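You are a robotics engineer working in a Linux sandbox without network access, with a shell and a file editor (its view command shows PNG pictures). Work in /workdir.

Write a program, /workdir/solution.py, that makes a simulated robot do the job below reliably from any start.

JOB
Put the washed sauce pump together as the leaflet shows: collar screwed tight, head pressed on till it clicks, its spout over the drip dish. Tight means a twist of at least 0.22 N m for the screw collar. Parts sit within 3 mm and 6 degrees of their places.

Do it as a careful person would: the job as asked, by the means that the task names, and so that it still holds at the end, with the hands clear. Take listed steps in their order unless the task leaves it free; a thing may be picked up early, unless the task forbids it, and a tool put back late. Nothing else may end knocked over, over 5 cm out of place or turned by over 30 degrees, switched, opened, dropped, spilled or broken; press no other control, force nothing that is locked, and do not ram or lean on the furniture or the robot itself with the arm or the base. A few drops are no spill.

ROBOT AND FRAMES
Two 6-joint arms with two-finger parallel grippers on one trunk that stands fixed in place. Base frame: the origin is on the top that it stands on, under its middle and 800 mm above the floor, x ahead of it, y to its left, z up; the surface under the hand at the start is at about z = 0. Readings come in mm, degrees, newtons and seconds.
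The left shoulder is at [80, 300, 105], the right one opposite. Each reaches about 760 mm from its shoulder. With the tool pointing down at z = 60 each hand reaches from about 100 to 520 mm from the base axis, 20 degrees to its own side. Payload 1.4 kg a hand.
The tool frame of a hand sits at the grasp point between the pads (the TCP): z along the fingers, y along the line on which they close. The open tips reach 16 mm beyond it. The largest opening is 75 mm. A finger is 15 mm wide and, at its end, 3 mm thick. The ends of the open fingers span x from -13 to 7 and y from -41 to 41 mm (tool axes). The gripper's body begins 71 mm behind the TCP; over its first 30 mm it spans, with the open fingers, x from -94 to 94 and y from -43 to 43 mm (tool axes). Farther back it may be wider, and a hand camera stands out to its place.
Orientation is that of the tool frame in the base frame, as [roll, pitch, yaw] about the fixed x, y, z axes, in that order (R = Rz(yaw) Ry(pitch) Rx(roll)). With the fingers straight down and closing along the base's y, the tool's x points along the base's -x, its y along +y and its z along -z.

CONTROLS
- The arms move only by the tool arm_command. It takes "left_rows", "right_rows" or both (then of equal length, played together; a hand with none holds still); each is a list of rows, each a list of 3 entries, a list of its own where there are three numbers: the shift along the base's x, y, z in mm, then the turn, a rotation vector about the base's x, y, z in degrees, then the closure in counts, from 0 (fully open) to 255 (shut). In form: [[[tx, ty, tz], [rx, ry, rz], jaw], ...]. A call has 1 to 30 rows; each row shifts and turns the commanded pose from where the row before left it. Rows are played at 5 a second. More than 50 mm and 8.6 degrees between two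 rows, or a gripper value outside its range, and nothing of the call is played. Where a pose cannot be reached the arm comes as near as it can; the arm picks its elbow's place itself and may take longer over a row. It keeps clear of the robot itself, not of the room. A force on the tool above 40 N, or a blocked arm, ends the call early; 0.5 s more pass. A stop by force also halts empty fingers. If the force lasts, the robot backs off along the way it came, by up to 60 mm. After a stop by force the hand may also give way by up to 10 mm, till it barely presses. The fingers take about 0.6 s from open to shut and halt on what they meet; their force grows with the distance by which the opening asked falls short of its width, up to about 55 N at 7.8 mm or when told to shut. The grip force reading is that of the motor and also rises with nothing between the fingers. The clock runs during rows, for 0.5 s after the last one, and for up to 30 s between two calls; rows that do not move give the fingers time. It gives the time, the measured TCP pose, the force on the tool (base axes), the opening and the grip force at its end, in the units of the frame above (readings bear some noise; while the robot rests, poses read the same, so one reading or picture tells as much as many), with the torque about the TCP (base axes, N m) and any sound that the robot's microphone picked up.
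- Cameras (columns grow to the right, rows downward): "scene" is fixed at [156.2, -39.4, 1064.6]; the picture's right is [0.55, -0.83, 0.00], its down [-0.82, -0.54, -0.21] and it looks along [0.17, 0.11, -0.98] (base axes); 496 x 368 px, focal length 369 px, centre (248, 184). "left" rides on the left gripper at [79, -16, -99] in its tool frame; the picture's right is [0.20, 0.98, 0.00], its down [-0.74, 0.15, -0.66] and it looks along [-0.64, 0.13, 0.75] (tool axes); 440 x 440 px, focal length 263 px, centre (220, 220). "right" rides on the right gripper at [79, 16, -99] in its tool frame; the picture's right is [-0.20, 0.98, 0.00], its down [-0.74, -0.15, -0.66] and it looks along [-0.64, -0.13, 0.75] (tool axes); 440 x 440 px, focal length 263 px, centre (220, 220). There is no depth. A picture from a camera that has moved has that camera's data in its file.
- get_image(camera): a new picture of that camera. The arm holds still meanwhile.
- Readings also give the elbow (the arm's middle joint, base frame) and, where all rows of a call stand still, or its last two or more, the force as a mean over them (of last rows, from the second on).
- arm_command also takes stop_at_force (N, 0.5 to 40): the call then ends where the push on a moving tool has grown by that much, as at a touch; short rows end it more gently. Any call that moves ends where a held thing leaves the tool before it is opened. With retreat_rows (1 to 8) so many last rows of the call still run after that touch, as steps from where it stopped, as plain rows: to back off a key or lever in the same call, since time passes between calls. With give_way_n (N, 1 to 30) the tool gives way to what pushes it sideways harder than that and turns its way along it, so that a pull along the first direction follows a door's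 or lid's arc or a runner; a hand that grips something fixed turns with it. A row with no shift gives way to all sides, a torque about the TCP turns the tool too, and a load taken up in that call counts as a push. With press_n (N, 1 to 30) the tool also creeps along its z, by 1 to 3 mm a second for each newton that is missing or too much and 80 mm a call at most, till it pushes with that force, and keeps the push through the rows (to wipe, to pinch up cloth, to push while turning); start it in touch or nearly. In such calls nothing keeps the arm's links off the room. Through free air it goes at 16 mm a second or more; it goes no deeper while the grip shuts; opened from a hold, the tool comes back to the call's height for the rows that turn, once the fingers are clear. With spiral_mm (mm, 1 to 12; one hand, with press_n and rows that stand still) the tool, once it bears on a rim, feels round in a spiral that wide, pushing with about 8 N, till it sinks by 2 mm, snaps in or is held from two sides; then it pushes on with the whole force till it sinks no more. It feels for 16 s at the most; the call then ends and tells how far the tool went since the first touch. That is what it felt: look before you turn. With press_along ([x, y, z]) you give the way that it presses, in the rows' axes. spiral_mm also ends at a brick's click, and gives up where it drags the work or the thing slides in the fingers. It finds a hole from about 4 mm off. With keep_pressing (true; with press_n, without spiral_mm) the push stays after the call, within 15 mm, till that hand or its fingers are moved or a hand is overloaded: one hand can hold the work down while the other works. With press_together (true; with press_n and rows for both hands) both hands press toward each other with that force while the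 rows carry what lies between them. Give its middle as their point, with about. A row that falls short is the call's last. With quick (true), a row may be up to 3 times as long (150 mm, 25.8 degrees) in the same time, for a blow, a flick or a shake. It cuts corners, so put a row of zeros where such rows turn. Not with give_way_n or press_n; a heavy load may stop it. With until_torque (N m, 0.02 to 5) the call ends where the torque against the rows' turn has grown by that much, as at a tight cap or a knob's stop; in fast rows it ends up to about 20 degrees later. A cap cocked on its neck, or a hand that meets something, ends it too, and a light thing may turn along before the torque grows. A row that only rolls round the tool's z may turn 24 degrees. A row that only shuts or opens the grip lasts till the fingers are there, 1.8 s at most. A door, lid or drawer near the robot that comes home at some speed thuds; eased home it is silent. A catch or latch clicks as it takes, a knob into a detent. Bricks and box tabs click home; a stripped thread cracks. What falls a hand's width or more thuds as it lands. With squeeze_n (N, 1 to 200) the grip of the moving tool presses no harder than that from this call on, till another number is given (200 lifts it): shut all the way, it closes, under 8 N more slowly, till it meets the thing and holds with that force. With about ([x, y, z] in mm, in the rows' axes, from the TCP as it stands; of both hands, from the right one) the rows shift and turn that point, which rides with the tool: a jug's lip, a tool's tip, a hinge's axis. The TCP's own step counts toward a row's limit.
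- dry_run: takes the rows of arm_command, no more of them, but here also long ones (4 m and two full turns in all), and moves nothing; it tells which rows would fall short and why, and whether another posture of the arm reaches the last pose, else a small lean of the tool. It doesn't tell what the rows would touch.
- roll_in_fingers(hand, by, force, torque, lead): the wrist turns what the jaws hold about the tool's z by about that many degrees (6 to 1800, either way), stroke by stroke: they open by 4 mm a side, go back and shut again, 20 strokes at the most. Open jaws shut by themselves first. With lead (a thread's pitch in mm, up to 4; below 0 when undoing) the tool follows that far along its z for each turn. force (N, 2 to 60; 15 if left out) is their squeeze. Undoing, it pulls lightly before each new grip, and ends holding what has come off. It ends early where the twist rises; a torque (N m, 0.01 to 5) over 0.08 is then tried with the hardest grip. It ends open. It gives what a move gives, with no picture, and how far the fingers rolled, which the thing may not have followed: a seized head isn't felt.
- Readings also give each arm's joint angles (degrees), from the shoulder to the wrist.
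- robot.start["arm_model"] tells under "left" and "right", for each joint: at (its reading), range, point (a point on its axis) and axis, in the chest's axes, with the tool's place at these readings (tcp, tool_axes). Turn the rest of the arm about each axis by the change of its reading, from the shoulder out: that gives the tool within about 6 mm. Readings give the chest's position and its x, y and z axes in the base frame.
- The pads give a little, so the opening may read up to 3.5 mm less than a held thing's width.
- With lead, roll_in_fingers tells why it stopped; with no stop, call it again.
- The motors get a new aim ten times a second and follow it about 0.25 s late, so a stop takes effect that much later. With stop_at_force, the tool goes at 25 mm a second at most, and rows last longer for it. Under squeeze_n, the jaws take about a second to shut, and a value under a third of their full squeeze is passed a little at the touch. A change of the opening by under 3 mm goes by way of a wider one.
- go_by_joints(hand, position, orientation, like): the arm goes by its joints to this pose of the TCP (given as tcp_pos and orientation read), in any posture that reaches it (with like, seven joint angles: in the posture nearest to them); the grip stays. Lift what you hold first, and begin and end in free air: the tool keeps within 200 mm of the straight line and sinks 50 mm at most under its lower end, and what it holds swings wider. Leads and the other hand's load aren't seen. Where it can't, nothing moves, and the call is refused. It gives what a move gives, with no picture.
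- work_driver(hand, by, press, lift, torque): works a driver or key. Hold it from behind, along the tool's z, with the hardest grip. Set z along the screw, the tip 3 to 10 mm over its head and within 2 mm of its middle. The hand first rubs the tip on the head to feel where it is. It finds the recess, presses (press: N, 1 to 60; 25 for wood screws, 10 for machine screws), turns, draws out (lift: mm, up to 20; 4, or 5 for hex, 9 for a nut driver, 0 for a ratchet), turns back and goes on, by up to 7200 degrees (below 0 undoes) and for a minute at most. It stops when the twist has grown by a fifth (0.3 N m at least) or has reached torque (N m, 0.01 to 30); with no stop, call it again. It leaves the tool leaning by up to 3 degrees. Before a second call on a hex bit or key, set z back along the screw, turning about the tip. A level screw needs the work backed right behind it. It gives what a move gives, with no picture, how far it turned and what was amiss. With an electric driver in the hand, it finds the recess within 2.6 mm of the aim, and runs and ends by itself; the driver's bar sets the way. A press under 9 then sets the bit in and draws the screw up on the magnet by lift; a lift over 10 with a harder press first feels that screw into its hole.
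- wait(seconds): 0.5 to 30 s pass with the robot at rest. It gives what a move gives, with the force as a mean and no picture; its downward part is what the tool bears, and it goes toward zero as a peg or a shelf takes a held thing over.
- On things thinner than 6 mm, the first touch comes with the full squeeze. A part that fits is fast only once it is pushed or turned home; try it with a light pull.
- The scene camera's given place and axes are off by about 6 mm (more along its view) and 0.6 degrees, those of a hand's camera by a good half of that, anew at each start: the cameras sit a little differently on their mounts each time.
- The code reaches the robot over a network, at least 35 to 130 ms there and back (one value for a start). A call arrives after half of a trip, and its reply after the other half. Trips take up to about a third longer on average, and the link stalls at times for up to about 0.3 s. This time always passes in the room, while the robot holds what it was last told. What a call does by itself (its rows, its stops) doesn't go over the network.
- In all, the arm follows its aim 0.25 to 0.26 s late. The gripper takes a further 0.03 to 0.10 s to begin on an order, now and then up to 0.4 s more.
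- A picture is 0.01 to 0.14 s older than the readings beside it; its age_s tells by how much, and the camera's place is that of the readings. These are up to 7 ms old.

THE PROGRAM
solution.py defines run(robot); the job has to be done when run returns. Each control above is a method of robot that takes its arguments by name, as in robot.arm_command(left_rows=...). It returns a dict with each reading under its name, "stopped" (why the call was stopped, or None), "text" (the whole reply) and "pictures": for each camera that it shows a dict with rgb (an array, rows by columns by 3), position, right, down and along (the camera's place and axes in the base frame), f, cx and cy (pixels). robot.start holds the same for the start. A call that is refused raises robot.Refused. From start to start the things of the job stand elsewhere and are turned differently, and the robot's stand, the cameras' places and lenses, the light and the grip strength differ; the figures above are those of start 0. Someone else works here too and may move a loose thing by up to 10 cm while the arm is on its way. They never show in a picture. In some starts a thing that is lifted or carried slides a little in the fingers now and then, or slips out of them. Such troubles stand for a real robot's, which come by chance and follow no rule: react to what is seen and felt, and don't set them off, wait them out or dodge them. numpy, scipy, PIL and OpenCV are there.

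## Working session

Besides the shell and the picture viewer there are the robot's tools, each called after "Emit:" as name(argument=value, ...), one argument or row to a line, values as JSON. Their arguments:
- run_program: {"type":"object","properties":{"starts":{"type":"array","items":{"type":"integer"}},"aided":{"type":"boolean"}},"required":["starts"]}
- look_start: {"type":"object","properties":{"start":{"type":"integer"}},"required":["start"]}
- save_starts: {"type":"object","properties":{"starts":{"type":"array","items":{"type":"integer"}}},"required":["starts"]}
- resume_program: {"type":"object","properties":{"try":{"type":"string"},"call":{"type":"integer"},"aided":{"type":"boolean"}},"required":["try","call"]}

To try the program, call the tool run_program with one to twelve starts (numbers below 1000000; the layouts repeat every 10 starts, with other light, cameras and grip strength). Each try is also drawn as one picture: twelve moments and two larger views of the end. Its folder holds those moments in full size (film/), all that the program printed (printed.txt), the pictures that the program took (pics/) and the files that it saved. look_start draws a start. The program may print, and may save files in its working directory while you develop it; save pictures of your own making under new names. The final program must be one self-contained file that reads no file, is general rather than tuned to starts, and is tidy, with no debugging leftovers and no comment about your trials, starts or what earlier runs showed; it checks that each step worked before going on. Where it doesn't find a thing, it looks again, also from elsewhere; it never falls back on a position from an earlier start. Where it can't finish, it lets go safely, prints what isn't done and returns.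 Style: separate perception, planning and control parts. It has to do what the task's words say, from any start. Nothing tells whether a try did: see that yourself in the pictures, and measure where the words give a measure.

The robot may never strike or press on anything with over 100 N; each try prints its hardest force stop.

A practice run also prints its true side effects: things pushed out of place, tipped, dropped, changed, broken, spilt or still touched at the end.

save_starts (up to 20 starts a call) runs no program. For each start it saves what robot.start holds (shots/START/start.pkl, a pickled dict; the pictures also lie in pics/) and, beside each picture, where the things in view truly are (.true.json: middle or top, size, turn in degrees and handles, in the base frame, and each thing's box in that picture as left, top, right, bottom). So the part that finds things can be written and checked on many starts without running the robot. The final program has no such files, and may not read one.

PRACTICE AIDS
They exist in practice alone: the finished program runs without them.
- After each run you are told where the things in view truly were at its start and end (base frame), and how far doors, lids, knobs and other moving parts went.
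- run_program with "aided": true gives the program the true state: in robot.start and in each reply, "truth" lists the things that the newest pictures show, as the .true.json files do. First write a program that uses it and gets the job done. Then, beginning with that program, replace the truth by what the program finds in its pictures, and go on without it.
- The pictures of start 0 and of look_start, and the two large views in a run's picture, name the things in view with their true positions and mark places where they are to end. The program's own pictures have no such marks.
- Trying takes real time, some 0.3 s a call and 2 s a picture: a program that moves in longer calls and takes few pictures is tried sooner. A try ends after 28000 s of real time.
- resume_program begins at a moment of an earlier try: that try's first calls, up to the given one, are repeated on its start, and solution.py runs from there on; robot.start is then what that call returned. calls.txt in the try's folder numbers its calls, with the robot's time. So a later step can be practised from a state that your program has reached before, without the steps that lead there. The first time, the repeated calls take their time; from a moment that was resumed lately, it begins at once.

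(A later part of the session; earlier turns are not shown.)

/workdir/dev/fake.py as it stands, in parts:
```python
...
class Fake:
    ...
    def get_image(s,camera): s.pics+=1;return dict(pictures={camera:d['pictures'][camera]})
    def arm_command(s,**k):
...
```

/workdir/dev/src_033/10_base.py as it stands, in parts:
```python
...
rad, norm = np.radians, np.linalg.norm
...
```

View /workdir/dev/v/p0.png

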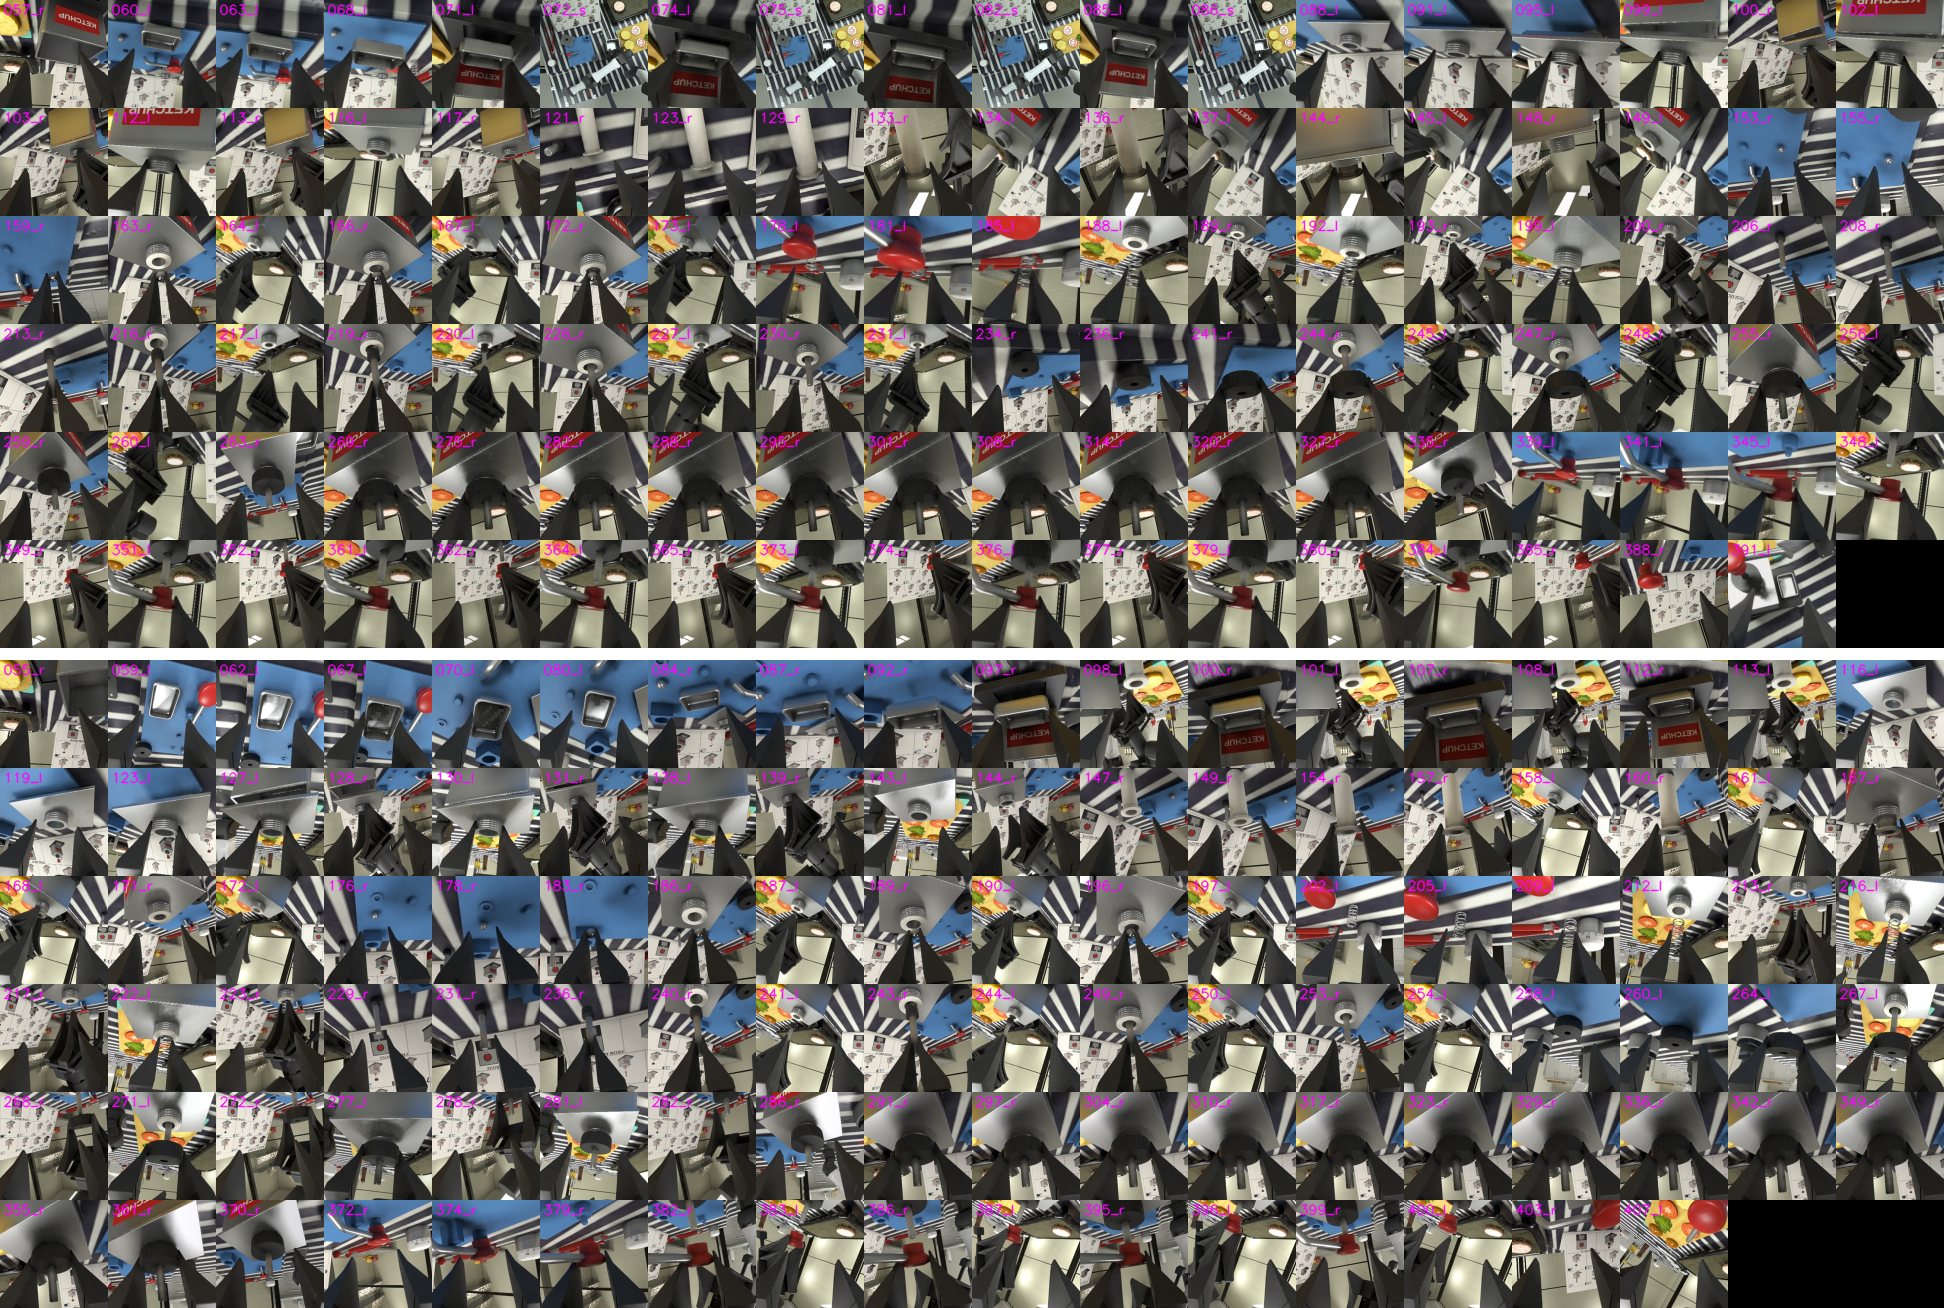

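View /workdir/dev/v/p1.png

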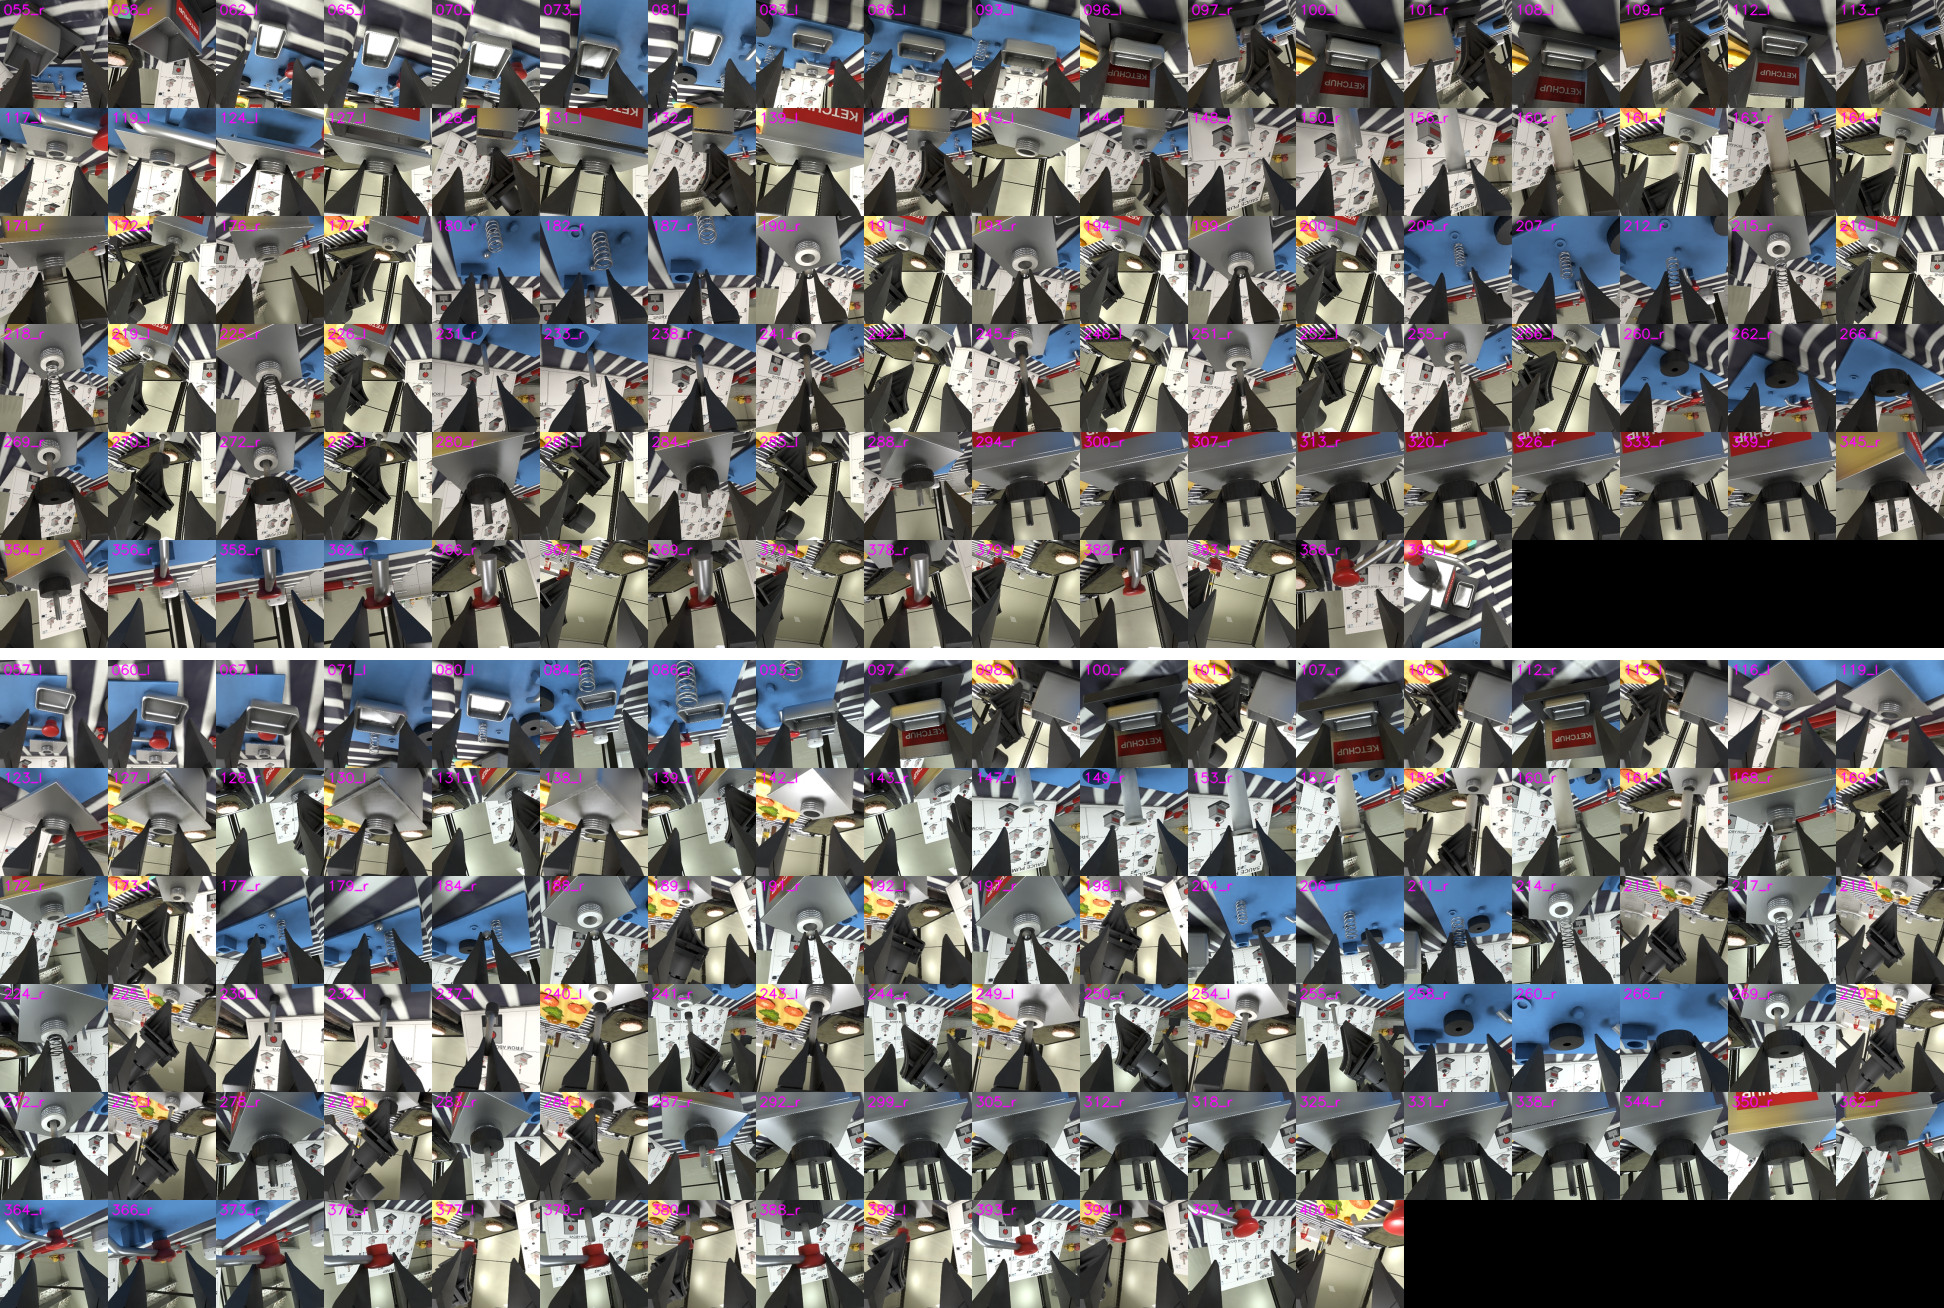

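View /workdir/dev/v/p2.png

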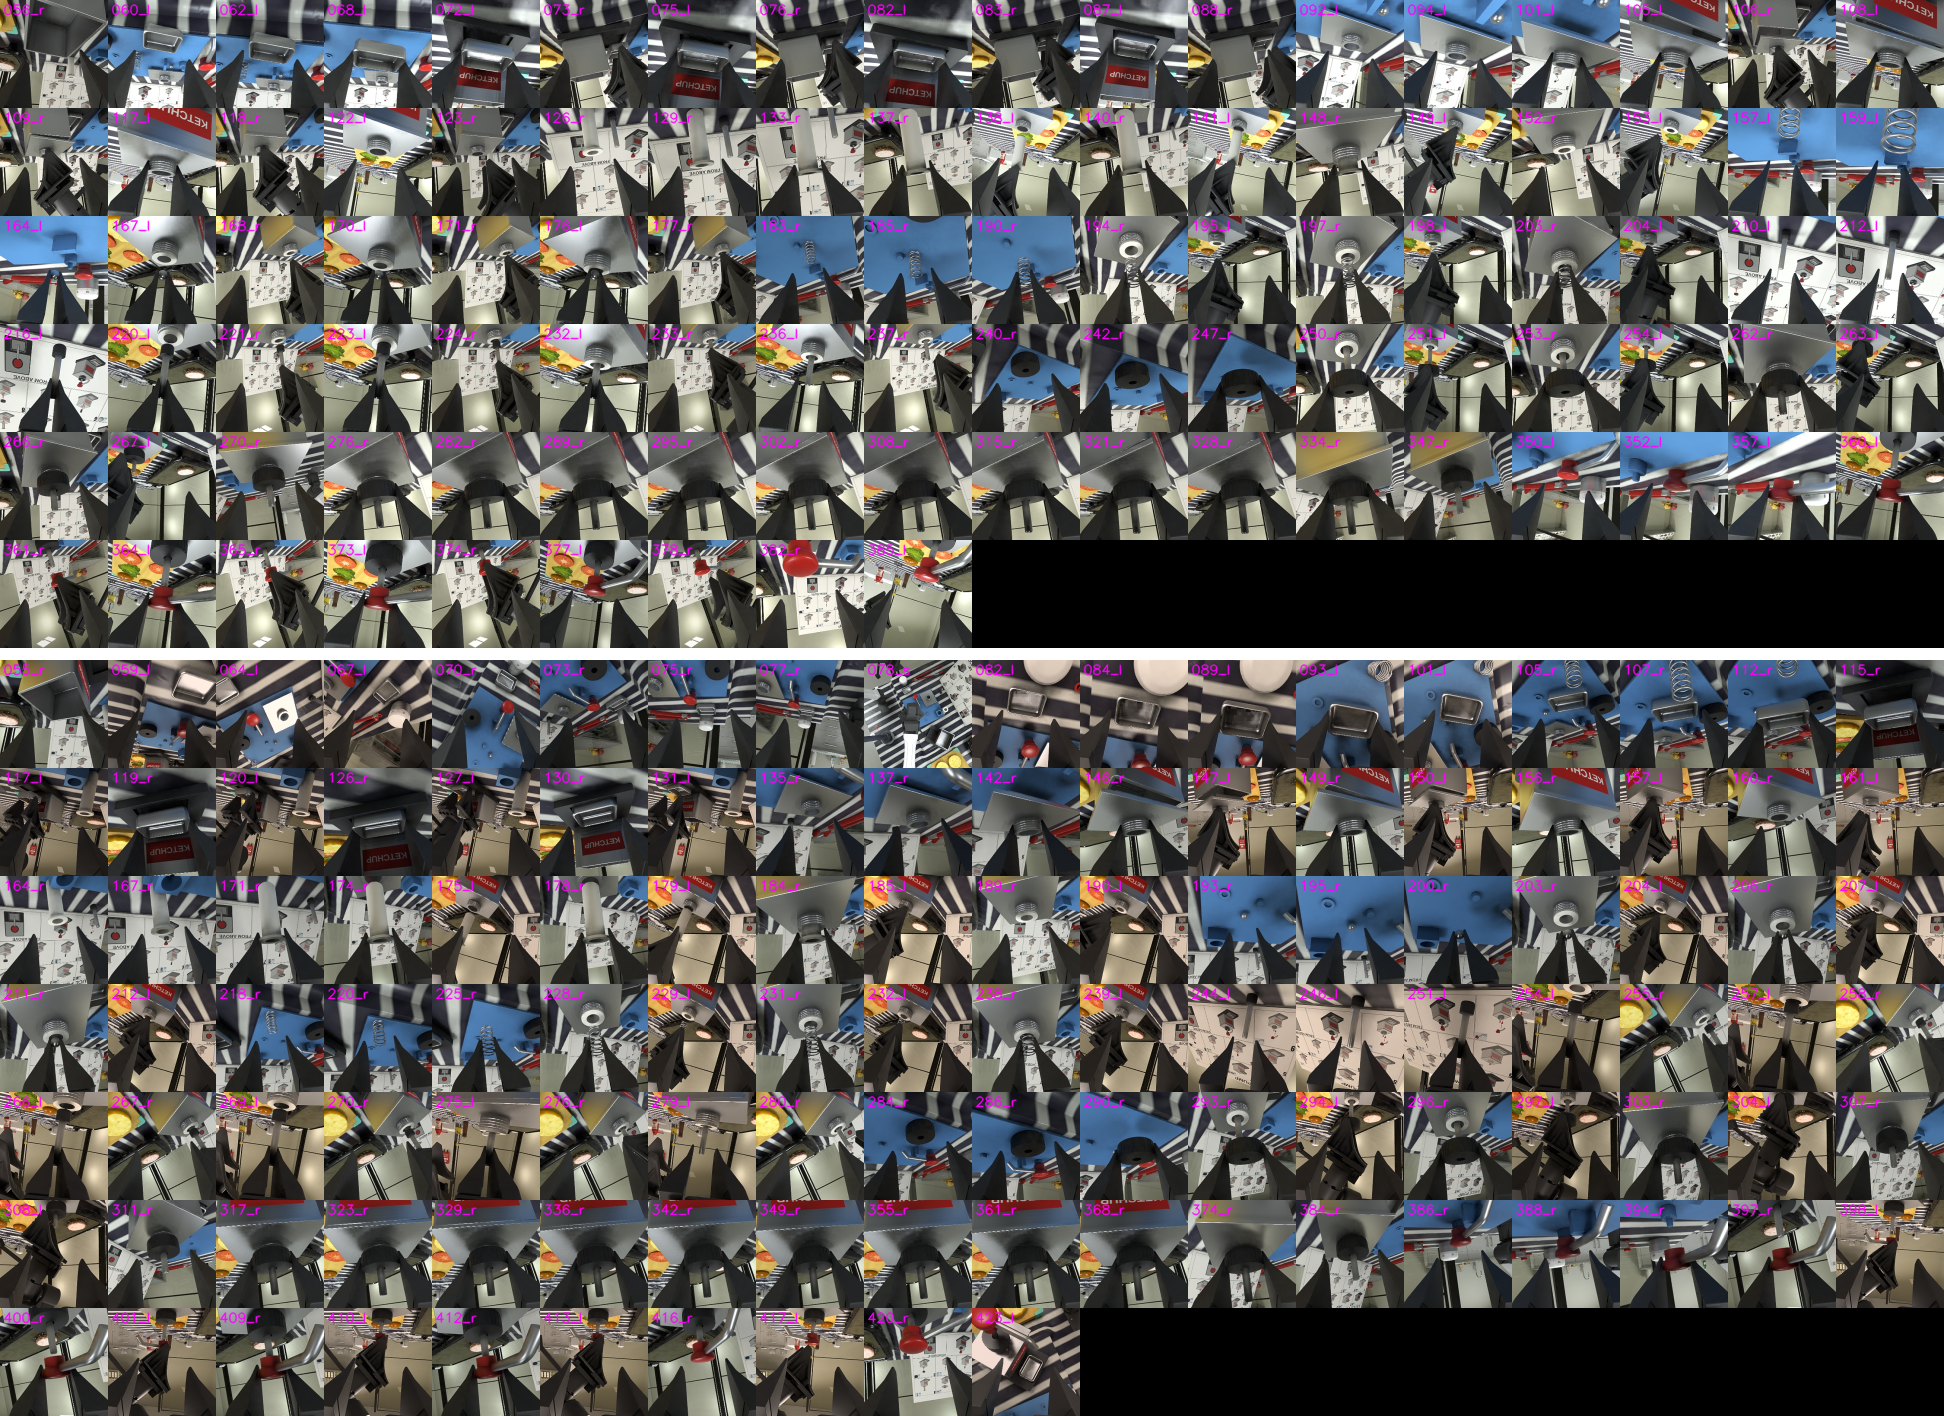

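View /workdir/dev/v/p3.png

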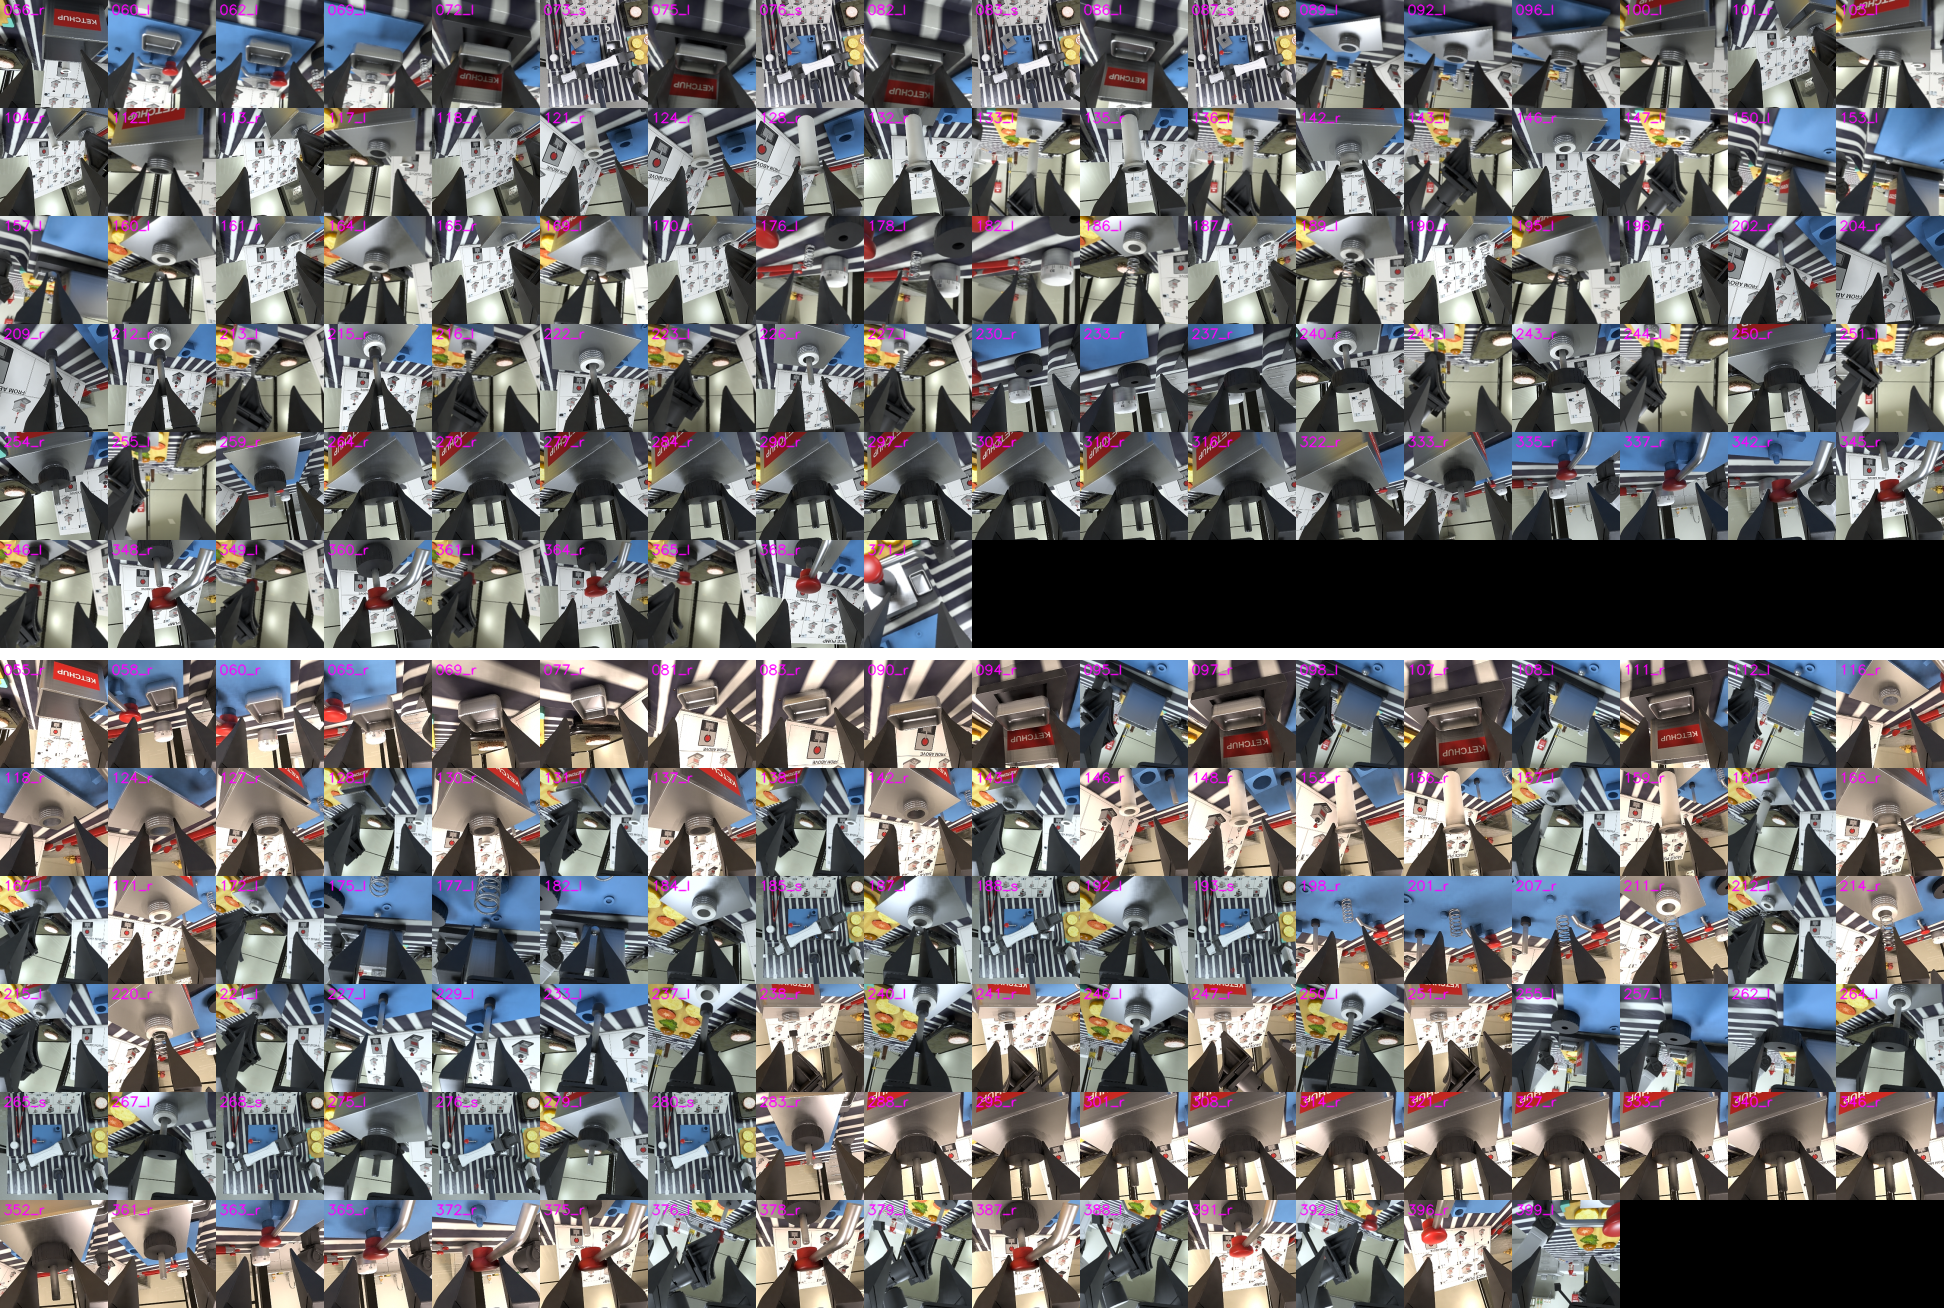

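```bash
cd /workdir; cp solution.py dev/final_033.py; tail -3 runs/033_start125/calls.txt; cat > solution.py <<'EOF'
def run(robot):
    robot.arm_command(right_rows=[[[-10, -15, 4], [0, 0, -2.5], 120]] * 10)
    for thing in robot.get_image(camera="scene").get("truth") or []:
        print(thing)
EOF
```

```text
486 996.9 s arm_command
487 997.0 s get_image
488 1002.5 s arm_command
```

Emit:
resume_program(
  try="033_start125",
  call=488,
  aided=true,
)

```text
start 125: the program ran to its end; ended at 1005 s after 2 calls; force stops 0; side effects: none; picture: runs/034_start125/film.png
truly, at the start (base frame, mm): sauce pump stand middle [325.0, -211.0, 96.0], turned -27.0 degrees; pump lid middle [410.0, 145.0, 69.0], turned -90.0 degrees; pump barrel middle [496.0, -133.0, 92.0], turned -111.0 degrees; valve ball middle [263.0, -67.0, 55.0], turned 144.0 degrees; return spring middle [354.0, 255.0, 68.0], turned 176.0 degrees; piston middle [509.0, -68.0, 86.0], turned 45.0 degrees; drip dish middle [271.0, 264.0, 58.0], turned 4.0 degrees; screw collar middle [232.0, 60.0, 64.0], turned -91.0 degrees; pump head middle [283.0, 149.0, 68.0], turned 100.0 degrees; dial middle [290.0, 350.0, 96.0], turned to 0.0 degrees (shut 0.0, open 355.0); bun bottom middle [371.0, -367.0, 28.0]; tongs middle [507.0, 339.0, 63.0], turned -2.0 degrees; kitchen timer middle [290.0, 350.0, 65.0], turned -65.0 degrees; bun bottom middle [268.0, -368.0, 28.0]; tomato slice middle [395.0, -480.0, 22.0]; pump drying board middle [342.0, 90.0, 66.0], turned -90.0 degrees
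truly, at the end (base frame, mm): sauce pump stand middle [325.0, -212.0, 96.0], turned -27.0 degrees; pump lid middle [340.0, -187.0, 153.0], turned 152.0 degrees; return spring middle [339.0, -186.0, 123.0], turned 120.0 degrees; drip dish middle [301.0, -254.0, 62.0], turned -27.0 degrees; screw collar middle [340.0, -188.0, 166.0], turned 169.0 degrees; pump head middle [325.0, -222.0, 214.0], turned -26.0 degrees; dial middle [290.0, 350.0, 96.0], turned to 0.0 degrees (shut 0.0, open 355.0); kitchen timer middle [290.0, 350.0, 65.0], turned -65.0 degrees; bamboo board middle [326.0, -530.0, 10.0], turned -85.0 degrees; bun top middle [291.0, -713.0, 31.0]; tongs middle [507.0, 339.0, 63.0], turned -2.0 degrees; pump drying board middle [342.0, 90.0, 66.0], turned -90.0 degrees; bun top middle [419.0, -695.0, 30.0]
truly, parts that move: dial turns from 0 (shut) to 355 (open) degrees: 0 at the start, 0 to 0 on the way, 0 at the end; drip tray slides from 0 (shut) to 85 (open) mm: 0 at the start, 0 to 0 on the way, 0 at the end
{'name': 'sauce pump stand', 'centre': [325.0, -212.0, 96.0], 'size': [124.0, 167.0, 100.0], 'yaw': -27.0, 'tilt': 3, 'foot_top_z': [40.0, 152.0]}
{'name': 'pump lid', 'centre': [340.0, -187.0, 153.0], 'size': [116.0, 96.0, 29.0], 'yaw': 152.0, 'tilt': 3, 'foot_top_z': [134.0, 172.0]}
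{'name': 'pump barrel', 'centre': [340.0, -186.0, 127.0], 'size': [37.0, 37.0, 88.0], 'yaw': -47.0, 'tilt': 3, 'foot_top_z': [81.0, 172.0]}
{'name': 'return spring', 'centre': [339.0, -186.0, 123.0], 'size': [19.0, 18.0, 40.0], 'yaw': 120.0, 'tilt': 4, 'foot_top_z': [102.0, 143.0]}
{'name': 'drip dish', 'centre': [301.0, -254.0, 62.0], 'size': [69.0, 49.0, 20.0], 'yaw': -27.0, 'tilt': 3, 'foot_top_z': [49.0, 74.0]}
{'name': 'screw collar', 'centre': [340.0, -188.0, 166.0], 'size': [52.0, 52.0, 20.0], 'yaw': 169.0, 'tilt': 3, 'foot_top_z': [154.0, 178.0]}
{'name': 'pump head', 'centre': [325.0, -222.0, 214.0], 'size': [39.0, 106.0, 33.0], 'yaw': -26.0, 'tilt': 7, 'foot_top_z': [191.0, 237.0]}
{'name': 'dial', 'centre': [290.0, 350.0, 96.0], 'moves': 'turns', 'axis': [0.0, 0.0, -1.0], 'pivot': [290.0, 350.0, 87.0], 'now': 0.0, 'shut_open': [0.0, 355.0]}
{'name': 'kitchen timer', 'centre': [290.0, 350.0, 65.0], 'size': [62.0, 62.0, 34.0], 'yaw': -65.0, 'tilt': 0, 'foot_top_z': [48.0, 83.0]}
{'name': 'bamboo board', 'centre': [326.0, -530.0, 10.0], 'size': [468.0, 268.0, 20.0], 'yaw': -85.0, 'tilt': 0, 'foot_top_z': [0.0, 20.0]}
{'name': 'bun bottom', 'centre': [268.0, -368.0, 28.0], 'corners': [[316.0, -369.0, 31.0], [276.0, -320.0, 25.0], [220.0, -375.0, 24.0], [268.0, -417.0, 30.0]], 'top_z': 41.0}
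{'name': 'tomato slice', 'centre': [395.0, -480.0, 22.0], 'corners': [[439.0, -470.0, 22.0], [385.0, -435.0, 20.0], [346.0, -487.0, 22.0], [401.0, -521.0, 20.0]], 'top_z': 26.0}
{'name': 'tongs', 'centre': [507.0, 339.0, 63.0], 'size': [269.0, 45.0, 30.0], 'yaw': -2.0, 'tilt': 0, 'foot_top_z': [48.0, 78.0], 'handles': [[474.0, 326.0, 63.0]]}
{'name': 'pump drying board', 'centre': [342.0, 90.0, 66.0], 'size': [250.0, 250.0, 36.0], 'yaw': -90.0, 'tilt': 0, 'foot_top_z': [48.0, 84.0]}
{'name': 'bun bottom', 'centre': [371.0, -367.0, 28.0], 'corners': [[418.0, -374.0, 24.0], [384.0, -321.0, 28.0], [327.0, -353.0, 29.0], [365.0, -412.0, 23.0]], 'top_z': 38.0}
```

```bash
cd /workdir; cp dev/final_033.py solution.py; cmp solution.py runs/033_start120/solution.py && echo "final restored"
```

```text
final restored
```

```bash
cd /workdir; cmp solution.py runs/033_start120/solution.py && echo "solution.py is the version tried on 120-129"; python -c "import solution; print(callable(solution.run))"; python - <<'EOF'
import numpy as np
# stand(x y z yaw), lid, dish, head; the stand's tilt is taken from the lid's offset
D={120:(313,-144,97,-98,345,-150,152,262,-135,65,312,-149,216),121:(232,-110,96,22,220,-83,153,253,-157,62,234,-117,216),
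122:(340,-125,98,-128,365,-147,153,300,-93,68,339,-130,219),123:(355,-119,98,-25,368,-90,154,333,-165,66,354,-120,218),
124:(313,-106,98,174,311,-139,153,319,-55,67,316,-108,219),125:(325,-212,96,-27,340,-187,153,301,-254,62,325,-222,214),
126:(252,-130,98,-90,284,-131,154,201,-130,66,251,-131,217),127:(340,-168,98,-142,358,-196,153,308,-126,68,335,-174,218),
128:(255,-137,98,-88,287,-137,154,203,-140,66,254,-138,218),129:(232,-123,98,-94,263,-125,154,180,-119,66,229,-123,218)}
from scipy.spatial.transform import Rotation as Ro
for s,v in D.items():
    v=np.array(v,float);st,lid,dish,head=v[:3],v[4:7],v[7:10],v[10:]
    R=Ro.from_euler('z',v[3],degrees=True).as_matrix();o=(lid-st)@R-(0,32,56)
    R=R@Ro.from_rotvec([-o[1]/56,o[0]/56,0]).as_matrix()
    print(s,'dish %.1f mm  head %.1f mm'%(np.linalg.norm((dish-st)@R-(0,-52.4,-32)),np.linalg.norm((head-lid)@R-(0,-33.5,65))))
EOF
```

```text
solution.py is the version tried on 120-129
True
120 dish 1.4 mm  head 2.3 mm
121 dish 1.4 mm  head 1.5 mm
122 dish 2.1 mm  head 1.2 mm
123 dish 1.5 mm  head 1.2 mm
124 dish 2.2 mm  head 1.0 mm
125 dish 2.7 mm  head 2.4 mm
126 dish 1.5 mm  head 2.4 mm
127 dish 1.4 mm  head 1.3 mm
128 dish 1.8 mm  head 1.8 mm
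129 dish 1.0 mm  head 0.9 mm
```

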